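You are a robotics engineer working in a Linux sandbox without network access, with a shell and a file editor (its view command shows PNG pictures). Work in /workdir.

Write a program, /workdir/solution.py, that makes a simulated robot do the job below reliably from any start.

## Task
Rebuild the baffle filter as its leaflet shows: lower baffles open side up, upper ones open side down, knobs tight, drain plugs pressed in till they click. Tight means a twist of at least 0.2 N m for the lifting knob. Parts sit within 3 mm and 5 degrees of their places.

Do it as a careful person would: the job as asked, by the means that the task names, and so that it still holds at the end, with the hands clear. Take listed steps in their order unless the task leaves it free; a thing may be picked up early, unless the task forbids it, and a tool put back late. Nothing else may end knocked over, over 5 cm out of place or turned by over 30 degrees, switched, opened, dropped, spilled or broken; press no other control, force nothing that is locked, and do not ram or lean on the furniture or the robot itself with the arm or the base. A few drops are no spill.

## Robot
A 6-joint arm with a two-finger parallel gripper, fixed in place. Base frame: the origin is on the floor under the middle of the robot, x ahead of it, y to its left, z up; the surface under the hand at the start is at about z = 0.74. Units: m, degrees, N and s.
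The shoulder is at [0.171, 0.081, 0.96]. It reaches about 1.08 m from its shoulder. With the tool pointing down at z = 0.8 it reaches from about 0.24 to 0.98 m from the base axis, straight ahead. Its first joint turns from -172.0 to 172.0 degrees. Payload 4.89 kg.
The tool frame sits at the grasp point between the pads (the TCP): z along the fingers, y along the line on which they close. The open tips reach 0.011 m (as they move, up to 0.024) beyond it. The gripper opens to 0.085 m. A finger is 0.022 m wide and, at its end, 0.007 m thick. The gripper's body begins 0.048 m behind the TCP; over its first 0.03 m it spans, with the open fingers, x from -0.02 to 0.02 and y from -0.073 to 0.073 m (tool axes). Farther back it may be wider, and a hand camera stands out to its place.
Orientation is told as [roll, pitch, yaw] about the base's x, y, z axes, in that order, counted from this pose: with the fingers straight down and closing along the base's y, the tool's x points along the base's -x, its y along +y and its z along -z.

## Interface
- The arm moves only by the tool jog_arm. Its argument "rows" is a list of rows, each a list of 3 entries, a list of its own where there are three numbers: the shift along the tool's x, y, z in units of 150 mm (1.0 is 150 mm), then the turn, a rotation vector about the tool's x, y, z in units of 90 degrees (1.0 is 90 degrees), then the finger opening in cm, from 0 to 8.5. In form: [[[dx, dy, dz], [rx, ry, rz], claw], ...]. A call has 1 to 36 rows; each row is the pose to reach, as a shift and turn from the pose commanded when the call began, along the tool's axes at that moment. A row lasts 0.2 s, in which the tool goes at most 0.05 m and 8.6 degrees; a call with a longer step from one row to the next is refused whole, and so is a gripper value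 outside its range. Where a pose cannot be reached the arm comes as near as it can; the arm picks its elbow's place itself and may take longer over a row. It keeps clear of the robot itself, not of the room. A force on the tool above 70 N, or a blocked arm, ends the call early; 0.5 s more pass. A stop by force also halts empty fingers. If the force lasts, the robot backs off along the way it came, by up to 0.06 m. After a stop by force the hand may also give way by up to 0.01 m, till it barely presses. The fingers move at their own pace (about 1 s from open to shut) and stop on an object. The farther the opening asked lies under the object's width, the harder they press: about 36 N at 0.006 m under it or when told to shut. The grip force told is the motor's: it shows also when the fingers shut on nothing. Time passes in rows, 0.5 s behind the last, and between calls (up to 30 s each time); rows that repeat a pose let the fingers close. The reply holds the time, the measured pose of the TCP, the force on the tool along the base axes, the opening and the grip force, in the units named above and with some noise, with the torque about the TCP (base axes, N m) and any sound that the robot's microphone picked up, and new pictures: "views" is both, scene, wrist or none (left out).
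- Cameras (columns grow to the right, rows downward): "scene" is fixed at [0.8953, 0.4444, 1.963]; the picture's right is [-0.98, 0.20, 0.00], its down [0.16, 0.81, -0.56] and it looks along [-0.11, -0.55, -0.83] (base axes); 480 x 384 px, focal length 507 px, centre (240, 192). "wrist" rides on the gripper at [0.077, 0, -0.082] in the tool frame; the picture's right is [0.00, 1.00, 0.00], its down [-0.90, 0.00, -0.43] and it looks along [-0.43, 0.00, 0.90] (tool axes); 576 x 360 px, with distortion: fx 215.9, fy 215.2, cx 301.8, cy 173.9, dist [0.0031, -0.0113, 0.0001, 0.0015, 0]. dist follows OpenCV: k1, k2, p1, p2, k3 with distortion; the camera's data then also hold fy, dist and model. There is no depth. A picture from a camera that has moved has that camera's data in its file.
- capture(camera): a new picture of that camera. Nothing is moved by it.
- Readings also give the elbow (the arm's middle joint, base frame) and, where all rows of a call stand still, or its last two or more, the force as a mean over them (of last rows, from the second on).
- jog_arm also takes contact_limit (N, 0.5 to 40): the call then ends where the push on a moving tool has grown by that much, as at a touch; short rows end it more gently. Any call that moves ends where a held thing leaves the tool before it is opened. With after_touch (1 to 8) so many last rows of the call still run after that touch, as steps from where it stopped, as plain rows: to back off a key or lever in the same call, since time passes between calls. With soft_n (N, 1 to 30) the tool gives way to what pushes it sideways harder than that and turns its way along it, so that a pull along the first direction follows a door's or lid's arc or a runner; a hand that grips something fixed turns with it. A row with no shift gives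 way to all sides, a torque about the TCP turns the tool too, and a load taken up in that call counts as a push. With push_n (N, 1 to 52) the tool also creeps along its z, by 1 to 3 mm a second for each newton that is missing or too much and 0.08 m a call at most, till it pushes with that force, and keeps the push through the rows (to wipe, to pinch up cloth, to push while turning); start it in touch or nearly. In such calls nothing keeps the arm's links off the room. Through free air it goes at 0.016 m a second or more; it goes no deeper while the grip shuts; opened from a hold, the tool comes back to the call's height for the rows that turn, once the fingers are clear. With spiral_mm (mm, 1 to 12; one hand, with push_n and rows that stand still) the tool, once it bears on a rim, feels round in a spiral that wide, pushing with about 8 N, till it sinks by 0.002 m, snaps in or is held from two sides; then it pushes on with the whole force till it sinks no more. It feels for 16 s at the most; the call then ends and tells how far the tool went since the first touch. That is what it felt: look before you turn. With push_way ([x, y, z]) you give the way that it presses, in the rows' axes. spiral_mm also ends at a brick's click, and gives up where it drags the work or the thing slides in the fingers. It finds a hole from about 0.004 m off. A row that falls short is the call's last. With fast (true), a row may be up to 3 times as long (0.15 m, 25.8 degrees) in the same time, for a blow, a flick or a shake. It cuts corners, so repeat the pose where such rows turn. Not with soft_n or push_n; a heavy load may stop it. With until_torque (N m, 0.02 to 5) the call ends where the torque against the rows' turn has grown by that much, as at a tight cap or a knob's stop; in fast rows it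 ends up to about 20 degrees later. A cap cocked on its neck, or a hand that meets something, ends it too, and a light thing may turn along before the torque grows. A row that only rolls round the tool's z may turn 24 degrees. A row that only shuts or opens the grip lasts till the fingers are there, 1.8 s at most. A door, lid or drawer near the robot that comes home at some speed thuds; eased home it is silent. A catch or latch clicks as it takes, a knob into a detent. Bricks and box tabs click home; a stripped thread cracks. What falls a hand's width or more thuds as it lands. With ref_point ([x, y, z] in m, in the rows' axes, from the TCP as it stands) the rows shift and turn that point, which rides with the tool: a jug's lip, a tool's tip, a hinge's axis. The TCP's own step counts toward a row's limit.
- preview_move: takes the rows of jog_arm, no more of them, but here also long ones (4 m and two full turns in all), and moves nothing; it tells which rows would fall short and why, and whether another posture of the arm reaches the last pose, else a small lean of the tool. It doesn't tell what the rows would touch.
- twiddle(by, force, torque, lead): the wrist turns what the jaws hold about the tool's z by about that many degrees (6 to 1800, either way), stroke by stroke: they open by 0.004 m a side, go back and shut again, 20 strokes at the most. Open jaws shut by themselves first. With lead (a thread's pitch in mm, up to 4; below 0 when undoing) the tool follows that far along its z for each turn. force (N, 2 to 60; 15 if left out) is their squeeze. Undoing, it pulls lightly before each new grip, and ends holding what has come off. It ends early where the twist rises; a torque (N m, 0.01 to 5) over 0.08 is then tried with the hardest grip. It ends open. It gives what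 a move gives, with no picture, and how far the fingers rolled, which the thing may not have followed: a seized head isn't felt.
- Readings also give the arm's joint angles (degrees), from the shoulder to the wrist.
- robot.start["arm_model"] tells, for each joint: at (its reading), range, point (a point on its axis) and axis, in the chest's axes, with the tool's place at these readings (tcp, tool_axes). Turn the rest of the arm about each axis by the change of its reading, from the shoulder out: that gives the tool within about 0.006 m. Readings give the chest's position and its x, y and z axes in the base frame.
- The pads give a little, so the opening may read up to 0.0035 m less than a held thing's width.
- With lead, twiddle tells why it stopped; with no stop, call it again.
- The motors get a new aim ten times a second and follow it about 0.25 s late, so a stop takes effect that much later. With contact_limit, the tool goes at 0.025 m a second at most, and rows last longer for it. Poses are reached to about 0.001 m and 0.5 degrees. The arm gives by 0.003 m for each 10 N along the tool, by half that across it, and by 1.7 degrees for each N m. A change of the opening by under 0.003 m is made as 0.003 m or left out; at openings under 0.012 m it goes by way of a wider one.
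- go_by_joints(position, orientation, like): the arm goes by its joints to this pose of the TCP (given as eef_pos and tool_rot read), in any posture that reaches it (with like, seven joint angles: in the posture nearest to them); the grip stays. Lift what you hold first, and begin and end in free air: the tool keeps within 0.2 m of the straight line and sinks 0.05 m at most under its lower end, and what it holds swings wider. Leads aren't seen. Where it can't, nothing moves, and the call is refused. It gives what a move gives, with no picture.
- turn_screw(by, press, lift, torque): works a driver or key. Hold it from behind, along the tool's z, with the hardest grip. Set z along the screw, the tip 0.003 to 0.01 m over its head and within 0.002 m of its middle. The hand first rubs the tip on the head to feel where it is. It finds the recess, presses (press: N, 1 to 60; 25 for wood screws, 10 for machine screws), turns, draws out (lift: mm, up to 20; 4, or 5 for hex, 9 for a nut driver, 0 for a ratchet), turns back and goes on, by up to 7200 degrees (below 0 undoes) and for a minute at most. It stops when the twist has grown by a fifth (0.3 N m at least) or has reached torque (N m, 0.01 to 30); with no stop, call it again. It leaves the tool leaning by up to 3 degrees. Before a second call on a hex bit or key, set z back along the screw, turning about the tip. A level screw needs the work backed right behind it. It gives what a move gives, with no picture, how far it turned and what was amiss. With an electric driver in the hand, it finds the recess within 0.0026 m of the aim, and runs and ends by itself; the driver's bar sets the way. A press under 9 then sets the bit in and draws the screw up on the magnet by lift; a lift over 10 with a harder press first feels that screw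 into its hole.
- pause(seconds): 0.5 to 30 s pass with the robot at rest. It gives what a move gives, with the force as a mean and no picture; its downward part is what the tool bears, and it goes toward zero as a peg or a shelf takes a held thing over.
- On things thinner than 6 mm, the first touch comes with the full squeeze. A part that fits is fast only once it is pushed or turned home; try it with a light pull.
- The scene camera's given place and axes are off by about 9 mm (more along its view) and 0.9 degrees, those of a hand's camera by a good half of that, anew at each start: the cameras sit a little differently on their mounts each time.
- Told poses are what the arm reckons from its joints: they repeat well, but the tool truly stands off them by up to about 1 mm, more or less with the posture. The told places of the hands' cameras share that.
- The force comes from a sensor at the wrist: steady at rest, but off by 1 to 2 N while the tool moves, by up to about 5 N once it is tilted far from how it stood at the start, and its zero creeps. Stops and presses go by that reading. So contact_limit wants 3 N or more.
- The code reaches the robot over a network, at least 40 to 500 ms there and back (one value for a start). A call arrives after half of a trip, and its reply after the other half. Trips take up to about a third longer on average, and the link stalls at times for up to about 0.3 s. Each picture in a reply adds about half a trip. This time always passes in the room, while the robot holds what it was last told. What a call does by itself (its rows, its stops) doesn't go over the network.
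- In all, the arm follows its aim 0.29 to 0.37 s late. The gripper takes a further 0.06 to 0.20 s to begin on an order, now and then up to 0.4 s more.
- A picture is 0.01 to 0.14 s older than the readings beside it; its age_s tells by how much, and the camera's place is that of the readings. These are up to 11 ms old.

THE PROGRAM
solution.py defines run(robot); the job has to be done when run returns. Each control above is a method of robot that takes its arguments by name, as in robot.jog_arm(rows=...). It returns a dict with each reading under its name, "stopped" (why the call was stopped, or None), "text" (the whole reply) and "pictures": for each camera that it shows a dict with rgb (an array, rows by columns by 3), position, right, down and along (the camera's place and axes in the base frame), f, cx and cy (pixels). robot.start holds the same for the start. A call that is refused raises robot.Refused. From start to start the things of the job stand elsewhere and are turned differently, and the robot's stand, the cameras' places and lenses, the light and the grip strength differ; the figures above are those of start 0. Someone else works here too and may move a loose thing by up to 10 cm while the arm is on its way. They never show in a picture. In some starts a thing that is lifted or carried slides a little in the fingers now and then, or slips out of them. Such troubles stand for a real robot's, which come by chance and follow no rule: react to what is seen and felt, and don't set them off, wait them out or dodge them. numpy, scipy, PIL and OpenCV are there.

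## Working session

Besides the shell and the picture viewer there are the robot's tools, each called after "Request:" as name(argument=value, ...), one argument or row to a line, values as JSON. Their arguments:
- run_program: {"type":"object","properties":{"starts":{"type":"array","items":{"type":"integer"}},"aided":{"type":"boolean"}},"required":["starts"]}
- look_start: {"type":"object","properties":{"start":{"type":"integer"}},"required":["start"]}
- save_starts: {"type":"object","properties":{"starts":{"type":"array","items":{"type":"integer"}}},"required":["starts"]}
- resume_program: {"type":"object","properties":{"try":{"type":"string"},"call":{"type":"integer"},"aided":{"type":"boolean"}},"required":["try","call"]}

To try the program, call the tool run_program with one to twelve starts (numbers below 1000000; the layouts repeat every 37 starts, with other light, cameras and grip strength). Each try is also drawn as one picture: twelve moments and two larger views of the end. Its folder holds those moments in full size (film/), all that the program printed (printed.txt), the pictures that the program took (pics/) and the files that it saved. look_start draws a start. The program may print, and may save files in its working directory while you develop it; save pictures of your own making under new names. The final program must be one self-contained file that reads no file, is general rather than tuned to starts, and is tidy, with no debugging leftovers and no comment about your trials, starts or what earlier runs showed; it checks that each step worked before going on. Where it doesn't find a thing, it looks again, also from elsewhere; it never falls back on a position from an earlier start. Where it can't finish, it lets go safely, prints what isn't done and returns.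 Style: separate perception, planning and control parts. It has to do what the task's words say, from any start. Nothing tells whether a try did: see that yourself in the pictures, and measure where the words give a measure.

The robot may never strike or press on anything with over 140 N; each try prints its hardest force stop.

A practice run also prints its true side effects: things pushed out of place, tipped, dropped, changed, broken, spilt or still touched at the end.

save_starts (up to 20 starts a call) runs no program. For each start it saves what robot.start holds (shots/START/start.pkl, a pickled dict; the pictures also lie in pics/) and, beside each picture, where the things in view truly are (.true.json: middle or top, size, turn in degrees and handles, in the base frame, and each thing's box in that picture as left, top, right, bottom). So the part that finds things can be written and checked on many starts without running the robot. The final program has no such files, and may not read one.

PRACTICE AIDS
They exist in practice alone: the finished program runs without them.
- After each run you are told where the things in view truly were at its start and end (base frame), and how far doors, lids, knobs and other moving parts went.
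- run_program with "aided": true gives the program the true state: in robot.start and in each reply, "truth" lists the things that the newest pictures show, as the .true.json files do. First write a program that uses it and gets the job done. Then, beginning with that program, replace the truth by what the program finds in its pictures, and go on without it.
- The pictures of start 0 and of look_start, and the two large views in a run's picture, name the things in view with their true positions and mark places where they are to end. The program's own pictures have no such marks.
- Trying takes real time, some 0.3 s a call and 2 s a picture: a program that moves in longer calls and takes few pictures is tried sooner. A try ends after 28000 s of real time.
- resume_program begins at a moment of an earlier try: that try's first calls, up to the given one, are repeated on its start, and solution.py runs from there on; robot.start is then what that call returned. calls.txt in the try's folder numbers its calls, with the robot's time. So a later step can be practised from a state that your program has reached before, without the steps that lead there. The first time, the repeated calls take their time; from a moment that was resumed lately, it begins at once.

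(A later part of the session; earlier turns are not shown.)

Request:
run_program(
  starts=[153,157,158,160,163,166,168,179,181,183,184,210],
)

```text
start 153: the program ran to its end; ended at 687 s after 241 calls; force stops 0; side effects: none; picture: runs/025_start153/film.png
truly, at the start (base frame, m): baffle middle [0.535, 0.445, 0.757], turned 0.0 degrees; baffle middle [0.595, 0.445, 0.757], turned 0.0 degrees; baffle middle [0.658, 0.512, 0.757], turned -9.0 degrees; baffle middle [0.715, 0.445, 0.757], turned 0.0 degrees; baffle middle [0.775, 0.445, 0.757], turned 0.0 degrees; baffle middle [0.852, 0.51, 0.757], turned -178.0 degrees; baffle middle [0.535, -0.155, 0.757], turned -180.0 degrees; baffle middle [0.595, -0.155, 0.757], turned -180.0 degrees; baffle middle [0.655, -0.155, 0.757], turned -180.0 degrees; baffle middle [0.715, -0.155, 0.757], turned -180.0 degrees; baffle middle [0.775, -0.155, 0.757], turned -180.0 degrees; keeper bar middle [0.769, 0.145, 0.755], turned -90.0 degrees; keeper bar middle [0.831, 0.145, 0.755], turned 90.0 degrees; lifting knob middle [0.811, -0.043, 0.763], turned 4.0 degrees; lifting knob middle [0.754, -0.306, 0.753], turned -164.0 degrees; drain plug middle [0.659, -0.304, 0.748], turned 172.0 degrees
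truly, at the end (base frame, m): baffle middle [0.62, 0.03, 0.763], turned -90.0 degrees; baffle middle [0.619, 0.076, 0.763], turned 90.0 degrees; baffle middle [0.62, 0.123, 0.763], turned -90.0 degrees; baffle middle [0.619, 0.169, 0.763], turned -90.0 degrees; baffle middle [0.62, 0.215, 0.763], turned -90.0 degrees; baffle middle [0.619, 0.261, 0.763], turned 90.0 degrees; baffle middle [0.619, 0.053, 0.771], turned -90.0 degrees; baffle middle [0.62, 0.099, 0.771], turned -90.0 degrees; baffle middle [0.62, 0.145, 0.771], turned -90.0 degrees; baffle middle [0.619, 0.191, 0.771], turned -90.0 degrees; baffle middle [0.62, 0.238, 0.771], turned -90.0 degrees; keeper bar middle [0.533, 0.145, 0.783], turned -90.0 degrees; keeper bar middle [0.706, 0.146, 0.783], turned 90.0 degrees; lifting knob middle [0.525, 0.145, 0.802], turned -53.0 degrees; lifting knob middle [0.713, 0.145, 0.802], turned -157.0 degrees; drain plug middle [0.619, -0.002, 0.774], turned 147.0 degrees
The filter is rebuilt.

start 157: the program ran to its end; ended at 752 s after 244 calls; force stops 0; side effects: none; picture: runs/025_start157/film.png
truly, at the start (base frame, m): baffle middle [0.764, -0.064, 0.757], turned -45.0 degrees; baffle middle [0.806, -0.106, 0.757], turned -45.0 degrees; baffle middle [0.849, -0.148, 0.757], turned -45.0 degrees; baffle middle [0.891, -0.191, 0.757], turned -45.0 degrees; baffle middle [0.933, -0.233, 0.757], turned -45.0 degrees; baffle middle [0.976, -0.276, 0.757], turned -45.0 degrees; baffle middle [0.339, -0.488, 0.757], turned 135.0 degrees; baffle middle [0.382, -0.53, 0.757], turned 135.0 degrees; baffle middle [0.424, -0.573, 0.757], turned 135.0 degrees; baffle middle [0.467, -0.615, 0.757], turned 135.0 degrees; baffle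 middle [0.509, -0.658, 0.757], turned 135.0 degrees; keeper bar middle [0.717, -0.441, 0.755], turned -135.0 degrees; keeper bar middle [0.761, -0.485, 0.755], turned 45.0 degrees; lifting knob middle [0.626, -0.576, 0.763], turned 5.0 degrees; lifting knob middle [0.525, -0.782, 0.753], turned -85.0 degrees; drain plug middle [0.372, -0.678, 0.758], turned 69.0 degrees
truly, at the end (base frame, m): baffle middle [0.53, -0.416, 0.763], turned 45.0 degrees; baffle middle [0.563, -0.384, 0.763], turned -135.0 degrees; baffle middle [0.596, -0.352, 0.763], turned -135.0 degrees; baffle middle [0.628, -0.319, 0.763], turned -135.0 degrees; baffle middle [0.66, -0.286, 0.763], turned -135.0 degrees; baffle middle [0.693, -0.254, 0.763], turned -135.0 degrees; baffle middle [0.547, -0.401, 0.771], turned -135.0 degrees; baffle middle [0.58, -0.367, 0.771], turned -135.0 degrees; baffle middle [0.612, -0.336, 0.771], turned -135.0 degrees; baffle middle [0.645, -0.303, 0.771], turned -135.0 degrees; baffle middle [0.677, -0.27, 0.771], turned -135.0 degrees; keeper bar middle [0.551, -0.274, 0.783], turned -135.0 degrees; keeper bar middle [0.673, -0.396, 0.783], turned 45.0 degrees; lifting knob middle [0.545, -0.269, 0.802], turned -16.0 degrees; lifting knob middle [0.678, -0.402, 0.802], turned -148.0 degrees; drain plug middle [0.716, -0.231, 0.774], turned 106.0 degrees
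upper baffle 4: the jaws missed the baffle
upper baffle 4: the baffle is not as it was seen
The filter is rebuilt.

start 158: the program ran to its end; ended at 732 s after 241 calls; force stops 0; side effects: none; picture: runs/025_start158/film.png
truly, at the start (base frame, m): baffle middle [0.507, 0.392, 0.757], turned 156.0 degrees; baffle middle [0.595, 0.345, 0.757], turned 0.0 degrees; baffle middle [0.655, 0.345, 0.757], turned 0.0 degrees; baffle middle [0.715, 0.345, 0.757], turned 0.0 degrees; baffle middle [0.775, 0.345, 0.757], turned 0.0 degrees; baffle middle [0.873, 0.413, 0.756], turned 29.0 degrees; baffle middle [0.535, -0.255, 0.757], turned -180.0 degrees; baffle middle [0.595, -0.255, 0.757], turned -180.0 degrees; baffle middle [0.655, -0.255, 0.757], turned -180.0 degrees; baffle middle [0.715, -0.255, 0.757], turned -180.0 degrees; baffle middle [0.775, -0.255, 0.757], turned -180.0 degrees; keeper bar middle [0.769, 0.045, 0.755], turned -90.0 degrees; keeper bar middle [0.831, 0.045, 0.755], turned 90.0 degrees; lifting knob middle [0.832, -0.119, 0.763], turned 178.0 degrees; lifting knob middle [0.609, -0.375, 0.763], turned -78.0 degrees; drain plug middle [0.84, -0.388, 0.758], turned 43.0 degrees
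truly, at the end (base frame, m): baffle middle [0.62, -0.07, 0.763], turned 90.0 degrees; baffle middle [0.62, -0.024, 0.763], turned -90.0 degrees; baffle middle [0.62, 0.022, 0.763], turned -90.0 degrees; baffle middle [0.62, 0.068, 0.763], turned -90.0 degrees; baffle middle [0.619, 0.114, 0.763], turned -90.0 degrees; baffle middle [0.619, 0.16, 0.763], turned 90.0 degrees; baffle middle [0.62, -0.047, 0.771], turned -90.0 degrees; baffle middle [0.619, -0.001, 0.771], turned -90.0 degrees; baffle middle [0.619, 0.045, 0.771], turned -90.0 degrees; baffle middle [0.62, 0.091, 0.771], turned -90.0 degrees; baffle middle [0.619, 0.137, 0.771], turned -90.0 degrees; keeper bar middle [0.533, 0.045, 0.783], turned -90.0 degrees; keeper bar middle [0.706, 0.046, 0.783], turned 90.0 degrees; lifting knob middle [0.713, 0.045, 0.802], turned 153.0 degrees; lifting knob middle [0.525, 0.045, 0.802], turned -64.0 degrees; drain plug middle [0.619, -0.102, 0.774], turned 122.0 degrees
The filter is rebuilt.

start 160: the program ran to its end; ended at 794 s after 258 calls; force stops 0; side effects: none; picture: runs/025_start160/film.png
truly, at the start (base frame, m): baffle middle [0.728, -0.17, 0.757], turned -45.0 degrees; baffle middle [0.771, -0.212, 0.757], turned -45.0 degrees; baffle middle [0.813, -0.255, 0.757], turned -45.0 degrees; baffle middle [0.856, -0.297, 0.757], turned -45.0 degrees; baffle middle [0.911, -0.319, 0.757], turned -46.0 degrees; baffle middle [0.94, -0.382, 0.757], turned -45.0 degrees; baffle middle [0.304, -0.594, 0.757], turned 135.0 degrees; baffle middle [0.346, -0.636, 0.757], turned 135.0 degrees; baffle middle [0.389, -0.679, 0.757], turned 135.0 degrees; baffle middle [0.431, -0.721, 0.757], turned 135.0 degrees; baffle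 middle [0.474, -0.764, 0.757], turned 135.0 degrees; keeper bar middle [0.681, -0.547, 0.755], turned -135.0 degrees; keeper bar middle [0.726, -0.591, 0.755], turned 45.0 degrees; lifting knob middle [0.568, -0.752, 0.763], turned -135.0 degrees; lifting knob middle [0.334, -0.807, 0.763], turned 76.0 degrees; drain plug middle [0.465, -0.884, 0.758], turned -15.0 degrees
truly, at the end (base frame, m): baffle middle [0.494, -0.522, 0.763], turned -135.0 degrees; baffle middle [0.527, -0.49, 0.763], turned -135.0 degrees; baffle middle [0.56, -0.458, 0.763], turned 45.0 degrees; baffle middle [0.593, -0.425, 0.763], turned -135.0 degrees; baffle middle [0.624, -0.393, 0.763], turned -135.0 degrees; baffle middle [0.657, -0.36, 0.763], turned -135.0 degrees; baffle middle [0.511, -0.507, 0.771], turned -135.0 degrees; baffle middle [0.544, -0.474, 0.771], turned -135.0 degrees; baffle middle [0.576, -0.442, 0.771], turned -135.0 degrees; baffle middle [0.608, -0.409, 0.771], turned -135.0 degrees; baffle middle [0.641, -0.376, 0.771], turned -135.0 degrees; keeper bar middle [0.515, -0.38, 0.783], turned -135.0 degrees; keeper bar middle [0.636, -0.502, 0.783], turned 45.0 degrees; lifting knob middle [0.642, -0.508, 0.802], turned -153.0 degrees; lifting knob middle [0.509, -0.375, 0.802], turned 41.0 degrees; drain plug middle [0.679, -0.337, 0.774], turned 178.0 degrees
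drain plug 2: the drain plug cannot be seated as it is held
The filter is rebuilt.

start 163: the program ran to its end; ended at 709 s after 236 calls; force stops 0; side effects: none; picture: runs/025_start163/film.png
truly, at the start (base frame, m): baffle middle [0.49, 0.391, 0.755], turned 48.0 degrees; baffle middle [0.595, 0.395, 0.757], turned 0.0 degrees; baffle middle [0.655, 0.445, 0.757], turned -168.0 degrees; baffle middle [0.715, 0.395, 0.757], turned 0.0 degrees; baffle middle [0.775, 0.395, 0.757], turned 0.0 degrees; baffle middle [0.835, 0.395, 0.757], turned 0.0 degrees; baffle middle [0.535, -0.205, 0.757], turned -180.0 degrees; baffle middle [0.595, -0.205, 0.757], turned -180.0 degrees; baffle middle [0.655, -0.205, 0.757], turned -180.0 degrees; baffle middle [0.715, -0.205, 0.757], turned -180.0 degrees; baffle middle [0.775, -0.205, 0.757], turned -180.0 degrees; keeper bar middle [0.769, 0.095, 0.755], turned -90.0 degrees; keeper bar middle [0.831, 0.095, 0.755], turned 90.0 degrees; lifting knob middle [0.8, -0.082, 0.763], turned 42.0 degrees; lifting knob middle [0.86, -0.341, 0.763], turned -165.0 degrees; drain plug middle [0.872, -0.23, 0.752], turned 2.0 degrees
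truly, at the end (base frame, m): baffle middle [0.619, -0.02, 0.763], turned 90.0 degrees; baffle middle [0.62, 0.026, 0.763], turned -90.0 degrees; baffle middle [0.619, 0.072, 0.763], turned 90.0 degrees; baffle middle [0.619, 0.118, 0.763], turned -90.0 degrees; baffle middle [0.619, 0.164, 0.763], turned -90.0 degrees; baffle middle [0.619, 0.21, 0.763], turned -90.0 degrees; baffle middle [0.619, 0.003, 0.771], turned -90.0 degrees; baffle middle [0.619, 0.049, 0.771], turned -90.0 degrees; baffle middle [0.619, 0.094, 0.771], turned -90.0 degrees; baffle middle [0.619, 0.141, 0.771], turned -90.0 degrees; baffle middle [0.619, 0.187, 0.771], turned -90.0 degrees; keeper bar middle [0.533, 0.095, 0.783], turned -90.0 degrees; keeper bar middle [0.705, 0.095, 0.783], turned 90.0 degrees; lifting knob middle [0.525, 0.095, 0.802], turned 21.0 degrees; lifting knob middle [0.713, 0.095, 0.802], turned -164.0 degrees; drain plug middle [0.619, 0.242, 0.774], turned -136.0 degrees
The filter is rebuilt.

start 166: the program ran to its end; ended at 1358 s after 380 calls; force stops 0; side effects: none; picture: runs/025_start166/film.png
truly, at the start (base frame, m): baffle middle [0.535, 0.395, 0.757], turned 0.0 degrees; baffle middle [0.595, 0.395, 0.757], turned 0.0 degrees; baffle middle [0.655, 0.395, 0.757], turned 0.0 degrees; baffle middle [0.715, 0.395, 0.757], turned 0.0 degrees; baffle middle [0.774, 0.333, 0.757], turned 180.0 degrees; baffle middle [0.835, 0.395, 0.757], turned 0.0 degrees; baffle middle [0.535, -0.205, 0.757], turned -180.0 degrees; baffle middle [0.595, -0.205, 0.757], turned -180.0 degrees; baffle middle [0.655, -0.205, 0.757], turned -180.0 degrees; baffle middle [0.715, -0.205, 0.757], turned -180.0 degrees; baffle middle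 [0.775, -0.205, 0.757], turned -180.0 degrees; keeper bar middle [0.769, 0.095, 0.755], turned -90.0 degrees; keeper bar middle [0.831, 0.095, 0.755], turned 90.0 degrees; lifting knob middle [0.833, -0.13, 0.763], turned -90.0 degrees; lifting knob middle [0.825, -0.274, 0.764], turned 110.0 degrees; drain plug middle [0.676, -0.319, 0.758], turned -170.0 degrees
truly, at the end (base frame, m): baffle middle [0.62, -0.019, 0.763], turned -90.0 degrees; baffle middle [0.62, 0.027, 0.763], turned -90.0 degrees; baffle middle [0.62, 0.073, 0.763], turned 90.0 degrees; baffle middle [0.62, 0.119, 0.763], turned -90.0 degrees; baffle middle [0.62, 0.165, 0.763], turned 90.0 degrees; baffle middle [0.62, 0.211, 0.763], turned -90.0 degrees; baffle middle [0.62, 0.004, 0.771], turned -90.0 degrees; baffle middle [0.62, 0.05, 0.771], turned -90.0 degrees; baffle middle [0.62, 0.096, 0.771], turned -90.0 degrees; baffle middle [0.62, 0.142, 0.771], turned -90.0 degrees; baffle middle [0.62, 0.188, 0.771], turned -90.0 degrees; keeper bar middle [0.534, 0.095, 0.783], turned -90.0 degrees; keeper bar middle [0.706, 0.096, 0.783], turned 90.0 degrees; lifting knob middle [0.525, 0.095, 0.802], turned -105.0 degrees; lifting knob middle [0.713, 0.096, 0.802], turned 110.0 degrees; drain plug middle [0.619, 0.243, 0.774], turned -166.0 degrees
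drain plug 2: no drain plug is found that the hand can take
drain plug 2: the drain plug cannot be taken
drain plug 2: no drain plug is found that the hand can take
drain plug 2: the drain plug cannot be taken
drain plug 2: no drain plug is found that the hand can take
drain plug 2: no drain plug is found that the hand can take
drain plug 2: no drain plug is found that the hand can take
drain plug 2: no drain plug is found that the hand can take
drain plug 2: the drain plug cannot be taken
Stopped: the drain plug cannot be taken.
Not done: drain plug 2.

start 168: the program ran to its end; ended at 708 s after 239 calls; force stops 2, the hardest at 70 N; side effects: none; picture: runs/025_start168/film.png
truly, at the start (base frame, m): baffle middle [0.542, 0.534, 0.757], turned -173.0 degrees; baffle middle [0.595, 0.445, 0.757], turned 0.0 degrees; baffle middle [0.655, 0.445, 0.757], turned 0.0 degrees; baffle middle [0.715, 0.445, 0.757], turned 0.0 degrees; baffle middle [0.775, 0.445, 0.757], turned 0.0 degrees; baffle middle [0.835, 0.445, 0.757], turned 0.0 degrees; baffle middle [0.535, -0.155, 0.757], turned 180.0 degrees; baffle middle [0.595, -0.155, 0.757], turned 180.0 degrees; baffle middle [0.655, -0.155, 0.757], turned 180.0 degrees; baffle middle [0.715, -0.155, 0.757], turned 180.0 degrees; baffle middle [0.775, -0.155, 0.757], turned 180.0 degrees; keeper bar middle [0.769, 0.145, 0.755], turned -90.0 degrees; keeper bar middle [0.831, 0.145, 0.755], turned 90.0 degrees; lifting knob middle [0.794, -0.022, 0.763], turned 140.0 degrees; lifting knob middle [0.623, -0.274, 0.763], turned -21.0 degrees; drain plug middle [0.861, -0.283, 0.758], turned -94.0 degrees
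truly, at the end (base frame, m): baffle middle [0.62, 0.076, 0.763], turned 90.0 degrees; baffle middle [0.619, 0.03, 0.763], turned -90.0 degrees; baffle middle [0.619, 0.122, 0.763], turned -90.0 degrees; baffle middle [0.619, 0.168, 0.763], turned -90.0 degrees; baffle middle [0.618, 0.214, 0.763], turned -90.0 degrees; baffle middle [0.619, 0.26, 0.763], turned -90.0 degrees; baffle middle [0.619, 0.052, 0.771], turned -90.0 degrees; baffle middle [0.618, 0.098, 0.771], turned -90.0 degrees; baffle middle [0.619, 0.144, 0.771], turned -90.0 degrees; baffle middle [0.619, 0.19, 0.771], turned -90.0 degrees; baffle middle [0.619, 0.236, 0.771], turned -90.0 degrees; keeper bar middle [0.532, 0.145, 0.783], turned -90.0 degrees; keeper bar middle [0.705, 0.145, 0.783], turned 90.0 degrees; lifting knob middle [0.713, 0.145, 0.802], turned 136.0 degrees; lifting knob middle [0.525, 0.145, 0.802], turned -13.0 degrees; drain plug middle [0.619, 0.292, 0.774], turned -134.0 degrees
upper baffle 3: the jaws missed the baffle
upper baffle 3: the baffle is not as it was seen
The filter is rebuilt.

start 179: the program ran to its end; ended at 717 s after 242 calls; force stops 0; side effects: none; picture: runs/025_start179/film.png
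truly, at the start (base frame, m): baffle middle [0.499, 0.429, 0.756], turned 8.0 degrees; baffle middle [0.595, 0.395, 0.757], turned 0.0 degrees; baffle middle [0.655, 0.395, 0.757], turned 0.0 degrees; baffle middle [0.715, 0.395, 0.757], turned 0.0 degrees; baffle middle [0.775, 0.395, 0.757], turned 0.0 degrees; baffle middle [0.825, 0.327, 0.757], turned 0.0 degrees; baffle middle [0.535, -0.205, 0.757], turned -180.0 degrees; baffle middle [0.595, -0.205, 0.757], turned -180.0 degrees; baffle middle [0.655, -0.205, 0.757], turned -180.0 degrees; baffle middle [0.715, -0.205, 0.757], turned -180.0 degrees; baffle middle [0.775, -0.205, 0.757], turned -180.0 degrees; keeper bar middle [0.769, 0.095, 0.755], turned -90.0 degrees; keeper bar middle [0.831, 0.095, 0.755], turned 90.0 degrees; lifting knob middle [0.841, -0.086, 0.763], turned -62.0 degrees; lifting knob middle [0.836, -0.161, 0.763], turned -80.0 degrees; drain plug middle [0.733, -0.335, 0.758], turned 158.0 degrees
truly, at the end (base frame, m): baffle middle [0.62, -0.02, 0.763], turned -90.0 degrees; baffle middle [0.62, 0.027, 0.763], turned -90.0 degrees; baffle middle [0.62, 0.072, 0.763], turned 90.0 degrees; baffle middle [0.62, 0.118, 0.763], turned -90.0 degrees; baffle middle [0.619, 0.164, 0.763], turned -90.0 degrees; baffle middle [0.619, 0.21, 0.763], turned -90.0 degrees; baffle middle [0.619, 0.003, 0.771], turned -90.0 degrees; baffle middle [0.619, 0.049, 0.771], turned -90.0 degrees; baffle middle [0.619, 0.095, 0.771], turned -90.0 degrees; baffle middle [0.619, 0.141, 0.771], turned -90.0 degrees; baffle middle [0.62, 0.187, 0.771], turned -90.0 degrees; keeper bar middle [0.533, 0.095, 0.783], turned -90.0 degrees; keeper bar middle [0.705, 0.095, 0.783], turned 90.0 degrees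; lifting knob middle [0.713, 0.095, 0.802], turned -85.0 degrees; lifting knob middle [0.525, 0.095, 0.802], turned -98.0 degrees; drain plug middle [0.619, 0.242, 0.774], turned -134.0 degrees
The filter is rebuilt.

start 181: the program ran to its end; ended at 685 s after 251 calls; force stops 0; side effects: none; picture: runs/025_start181/film.png
truly, at the start (base frame, m): baffle middle [0.489, 0.404, 0.755], turned -44.0 degrees; baffle middle [0.595, 0.345, 0.757], turned 0.0 degrees; baffle middle [0.655, 0.307, 0.757], turned 1.0 degrees; baffle middle [0.715, 0.345, 0.757], turned 0.0 degrees; baffle middle [0.775, 0.345, 0.757], turned 0.0 degrees; baffle middle [0.835, 0.345, 0.757], turned 0.0 degrees; baffle middle [0.535, -0.255, 0.757], turned -180.0 degrees; baffle middle [0.595, -0.255, 0.757], turned -180.0 degrees; baffle middle [0.655, -0.255, 0.757], turned -180.0 degrees; baffle middle [0.715, -0.255, 0.757], turned -180.0 degrees; baffle middle [0.775, -0.255, 0.757], turned -180.0 degrees; keeper bar middle [0.769, 0.045, 0.755], turned -90.0 degrees; keeper bar middle [0.831, 0.045, 0.755], turned 90.0 degrees; lifting knob middle [0.804, -0.111, 0.763], turned 93.0 degrees; lifting knob middle [0.703, -0.378, 0.763], turned 78.0 degrees; drain plug middle [0.88, -0.304, 0.748], turned -22.0 degrees
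truly, at the end (base frame, m): baffle middle [0.62, -0.07, 0.763], turned -90.0 degrees; baffle middle [0.619, -0.024, 0.763], turned -90.0 degrees; baffle middle [0.62, 0.022, 0.763], turned -90.0 degrees; baffle middle [0.619, 0.068, 0.763], turned -90.0 degrees; baffle middle [0.62, 0.114, 0.763], turned -90.0 degrees; baffle middle [0.62, 0.16, 0.763], turned -90.0 degrees; baffle middle [0.619, -0.047, 0.771], turned -90.0 degrees; baffle middle [0.619, -0.001, 0.771], turned -90.0 degrees; baffle middle [0.62, 0.045, 0.771], turned -90.0 degrees; baffle middle [0.62, 0.091, 0.771], turned -90.0 degrees; baffle middle [0.62, 0.137, 0.771], turned -90.0 degrees; keeper bar middle [0.533, 0.045, 0.783], turned -90.0 degrees; keeper bar middle [0.705, 0.045, 0.783], turned 90.0 degrees; lifting knob middle [0.713, 0.045, 0.802], turned 72.0 degrees; lifting knob middle [0.525, 0.045, 0.802], turned 82.0 degrees; drain plug middle [0.619, -0.102, 0.774], turned 1.0 degrees
keeper bar 1: stopped in row 4: the held thing left the tool; the commanded pose is now the measured one
The filter is rebuilt.

start 183: the program ran to its end; ended at 891 s after 277 calls; force stops 0; side effects: none; picture: runs/025_start183/film.png
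truly, at the start (base frame, m): baffle middle [0.466, 0.475, 0.757], turned 26.0 degrees; baffle middle [0.545, 0.395, 0.757], turned 0.0 degrees; baffle middle [0.605, 0.395, 0.757], turned 0.0 degrees; baffle middle [0.665, 0.395, 0.757], turned 0.0 degrees; baffle middle [0.725, 0.395, 0.757], turned 0.0 degrees; baffle middle [0.808, 0.461, 0.757], turned 28.0 degrees; baffle middle [0.485, -0.205, 0.757], turned 180.0 degrees; baffle middle [0.545, -0.205, 0.757], turned 180.0 degrees; baffle middle [0.605, -0.205, 0.757], turned 180.0 degrees; baffle middle [0.665, -0.205, 0.757], turned 180.0 degrees; baffle middle [0.725, -0.205, 0.757], turned 180.0 degrees; keeper bar middle [0.719, 0.095, 0.755], turned -90.0 degrees; keeper bar middle [0.781, 0.095, 0.755], turned 90.0 degrees; lifting knob middle [0.753, -0.082, 0.763], turned 126.0 degrees; lifting knob middle [0.83, -0.183, 0.753], turned -132.0 degrees; drain plug middle [0.618, -0.32, 0.758], turned -27.0 degrees
truly, at the end (base frame, m): baffle middle [0.569, -0.02, 0.763], turned -90.0 degrees; baffle middle [0.57, 0.026, 0.763], turned -90.0 degrees; baffle middle [0.57, 0.071, 0.763], turned 90.0 degrees; baffle middle [0.569, 0.118, 0.763], turned -90.0 degrees; baffle middle [0.57, 0.164, 0.763], turned -90.0 degrees; baffle middle [0.57, 0.209, 0.763], turned 90.0 degrees; baffle middle [0.569, 0.002, 0.771], turned -90.0 degrees; baffle middle [0.569, 0.049, 0.771], turned -90.0 degrees; baffle middle [0.57, 0.095, 0.771], turned -90.0 degrees; baffle middle [0.57, 0.141, 0.771], turned -90.0 degrees; baffle middle [0.57, 0.186, 0.771], turned -90.0 degrees; keeper bar middle [0.483, 0.095, 0.783], turned -90.0 degrees; keeper bar middle [0.655, 0.096, 0.783], turned 90.0 degrees; lifting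 knob middle [0.475, 0.095, 0.802], turned 112.0 degrees; lifting knob middle [0.663, 0.095, 0.802], turned -147.0 degrees; drain plug middle [0.569, -0.052, 0.774], turned -136.0 degrees
lower baffle 5: stopped in row 5: the held thing left the tool; the commanded pose is now the measured one
upper baffle 1: stopped in row 5: the held thing left the tool; the commanded pose is now the measured one
upper baffle 2: stopped in row 7: the held thing left the tool; the commanded pose is now the measured one
upper baffle 2: the jaws missed the baffle
upper baffle 2: the baffle is not as it was seen
The filter is rebuilt.

start 184: the program ran to its end; ended at 661 s after 238 calls; force stops 1, the hardest at 70 N; side effects: none; picture: runs/025_start184/film.png
truly, at the start (base frame, m): baffle middle [0.516, 0.35, 0.757], turned 17.0 degrees; baffle middle [0.595, 0.345, 0.757], turned 0.0 degrees; baffle middle [0.655, 0.345, 0.757], turned 0.0 degrees; baffle middle [0.715, 0.345, 0.757], turned 0.0 degrees; baffle middle [0.775, 0.345, 0.757], turned 0.0 degrees; baffle middle [0.835, 0.345, 0.757], turned 0.0 degrees; baffle middle [0.535, -0.255, 0.757], turned 180.0 degrees; baffle middle [0.595, -0.255, 0.757], turned 180.0 degrees; baffle middle [0.655, -0.255, 0.757], turned 180.0 degrees; baffle middle [0.715, -0.255, 0.757], turned 180.0 degrees; baffle middle [0.775, -0.255, 0.757], turned 180.0 degrees; keeper bar middle [0.769, 0.045, 0.755], turned -90.0 degrees; keeper bar middle [0.831, 0.045, 0.755], turned 90.0 degrees; lifting knob middle [0.833, -0.14, 0.763], turned -9.0 degrees; lifting knob middle [0.854, -0.355, 0.763], turned 136.0 degrees; drain plug middle [0.875, -0.398, 0.748], turned 109.0 degrees
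truly, at the end (base frame, m): baffle middle [0.62, -0.069, 0.763], turned -90.0 degrees; baffle middle [0.62, -0.024, 0.763], turned -90.0 degrees; baffle middle [0.619, 0.022, 0.763], turned -90.0 degrees; baffle middle [0.62, 0.068, 0.763], turned -90.0 degrees; baffle middle [0.619, 0.114, 0.763], turned -90.0 degrees; baffle middle [0.62, 0.16, 0.763], turned -90.0 degrees; baffle middle [0.62, -0.047, 0.771], turned -90.0 degrees; baffle middle [0.619, -0.001, 0.771], turned -90.0 degrees; baffle middle [0.62, 0.045, 0.771], turned -90.0 degrees; baffle middle [0.62, 0.091, 0.771], turned -90.0 degrees; baffle middle [0.619, 0.137, 0.771], turned -90.0 degrees; keeper bar middle [0.533, 0.046, 0.783], turned -90.0 degrees; keeper bar middle [0.706, 0.045, 0.783], turned 90.0 degrees; lifting knob middle [0.525, 0.045, 0.802], turned -17.0 degrees; lifting knob middle [0.713, 0.045, 0.802], turned 133.0 degrees; drain plug middle [0.619, -0.102, 0.774], turned 120.0 degrees
lower baffle 2: the jaws missed the baffle
The filter is rebuilt.

start 210: the program ran to its end; ended at 618 s after 243 calls; force stops 0; side effects: none; picture: runs/025_start210/film.png
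truly, at the start (base frame, m): baffle middle [0.49, 0.519, 0.755], turned 134.0 degrees; baffle middle [0.595, 0.395, 0.757], turned 0.0 degrees; baffle middle [0.655, 0.395, 0.757], turned 0.0 degrees; baffle middle [0.715, 0.395, 0.757], turned 0.0 degrees; baffle middle [0.788, 0.448, 0.757], turned -2.0 degrees; baffle middle [0.835, 0.395, 0.757], turned 0.0 degrees; baffle middle [0.535, -0.205, 0.757], turned -180.0 degrees; baffle middle [0.595, -0.205, 0.757], turned -180.0 degrees; baffle middle [0.655, -0.205, 0.757], turned -180.0 degrees; baffle middle [0.715, -0.205, 0.757], turned -180.0 degrees; baffle middle [0.775, -0.205, 0.757], turned -180.0 degrees; keeper bar middle [0.769, 0.095, 0.755], turned -90.0 degrees; keeper bar middle [0.834, 0.155, 0.755], turned -89.0 degrees; lifting knob middle [0.781, -0.08, 0.763], turned -89.0 degrees; lifting knob middle [0.831, -0.248, 0.764], turned -154.0 degrees; drain plug middle [0.842, -0.366, 0.748], turned -80.0 degrees
truly, at the end (base frame, m): baffle middle [0.619, 0.026, 0.763], turned 90.0 degrees; baffle middle [0.62, -0.02, 0.763], turned -90.0 degrees; baffle middle [0.62, 0.072, 0.763], turned -90.0 degrees; baffle middle [0.619, 0.118, 0.763], turned -90.0 degrees; baffle middle [0.62, 0.165, 0.763], turned -90.0 degrees; baffle middle [0.619, 0.21, 0.763], turned -90.0 degrees; baffle middle [0.619, 0.004, 0.771], turned -90.0 degrees; baffle middle [0.619, 0.049, 0.771], turned -90.0 degrees; baffle middle [0.619, 0.095, 0.771], turned -90.0 degrees; baffle middle [0.619, 0.141, 0.771], turned -90.0 degrees; baffle middle [0.62, 0.187, 0.771], turned -90.0 degrees; keeper bar middle [0.533, 0.095, 0.783], turned -90.0 degrees; keeper bar middle [0.705, 0.095, 0.783], turned 90.0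 degrees; lifting knob middle [0.525, 0.096, 0.802], turned -97.0 degrees; lifting knob middle [0.832, -0.248, 0.765], turned -154.0 degrees; drain plug middle [0.842, -0.366, 0.748], turned -80.0 degrees
lower baffle 5: stopped in row 4: the held thing left the tool; the commanded pose is now the measured one
knob 2: the knob is stuck where it lies
knob 2: the knob is stuck where it lies
knob 2: the knob is stuck where it lies
knob 2: the knob is stuck where it lies
knob 2: the knob is stuck where it lies
knob 2: the knob is stuck where it lies
knob 2: the knob is stuck where it lies
knob 2: the knob is stuck where it lies
knob 2: the knob is stuck where it lies
Stopped: dev limit.
Not done: knob 2, drain plug 1, drain plug 2.
```

```bash
cd /workdir; ls; ls runs | tail -20; wc -l src/*; cat runs/025_start166/printed.txt | head -60
```

```text
build.sh
corr5.npy
dimframe.py
dimparts.py
dv.py
ed.py
explore_base.py
fitlib.py
framefit.pkl
framefit2.pkl
geo.py
hooks
mask5.npy
mkresume.py
mont.py
pics
prog.py
replay.py
runs
sh.py
shots
solution.py
src
start0
stats.py
t.py
t10.py
t11.py
t12.py
t13.py
t14.py
t15.py
t16.py
t2.py
t3.py
t4.py
t5.py
t6.py
t7.py
t8.py
t9.py
tp.py
tq.py
v
022_start165
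022_start167
022_start169
022_start173
022_start175
022_start180
023_start173
024_start173
025_start153
025_start157
025_start158
025_start160
025_start163
025_start166
025_start168
025_start179
025_start181
025_start183
025_start184
025_start210
   304 src/a_geometry.py
   313 src/b_view.py
   102 src/c_bench.py
   379 src/d_parts.py
   234 src/g_space.py
   262 src/h_moves.py
   133 src/m_control.py
   482 src/t_job.py
  2209 total
drain plug 2: no drain plug is found that the hand can take
drain plug 2: the drain plug cannot be taken
drain plug 2: no drain plug is found that the hand can take
drain plug 2: the drain plug cannot be taken
drain plug 2: no drain plug is found that the hand can take
drain plug 2: no drain plug is found that the hand can take
drain plug 2: no drain plug is found that the hand can take
drain plug 2: no drain plug is found that the hand can take
drain plug 2: the drain plug cannot be taken
Stopped: the drain plug cannot be taken.
Not done: drain plug 2.
```

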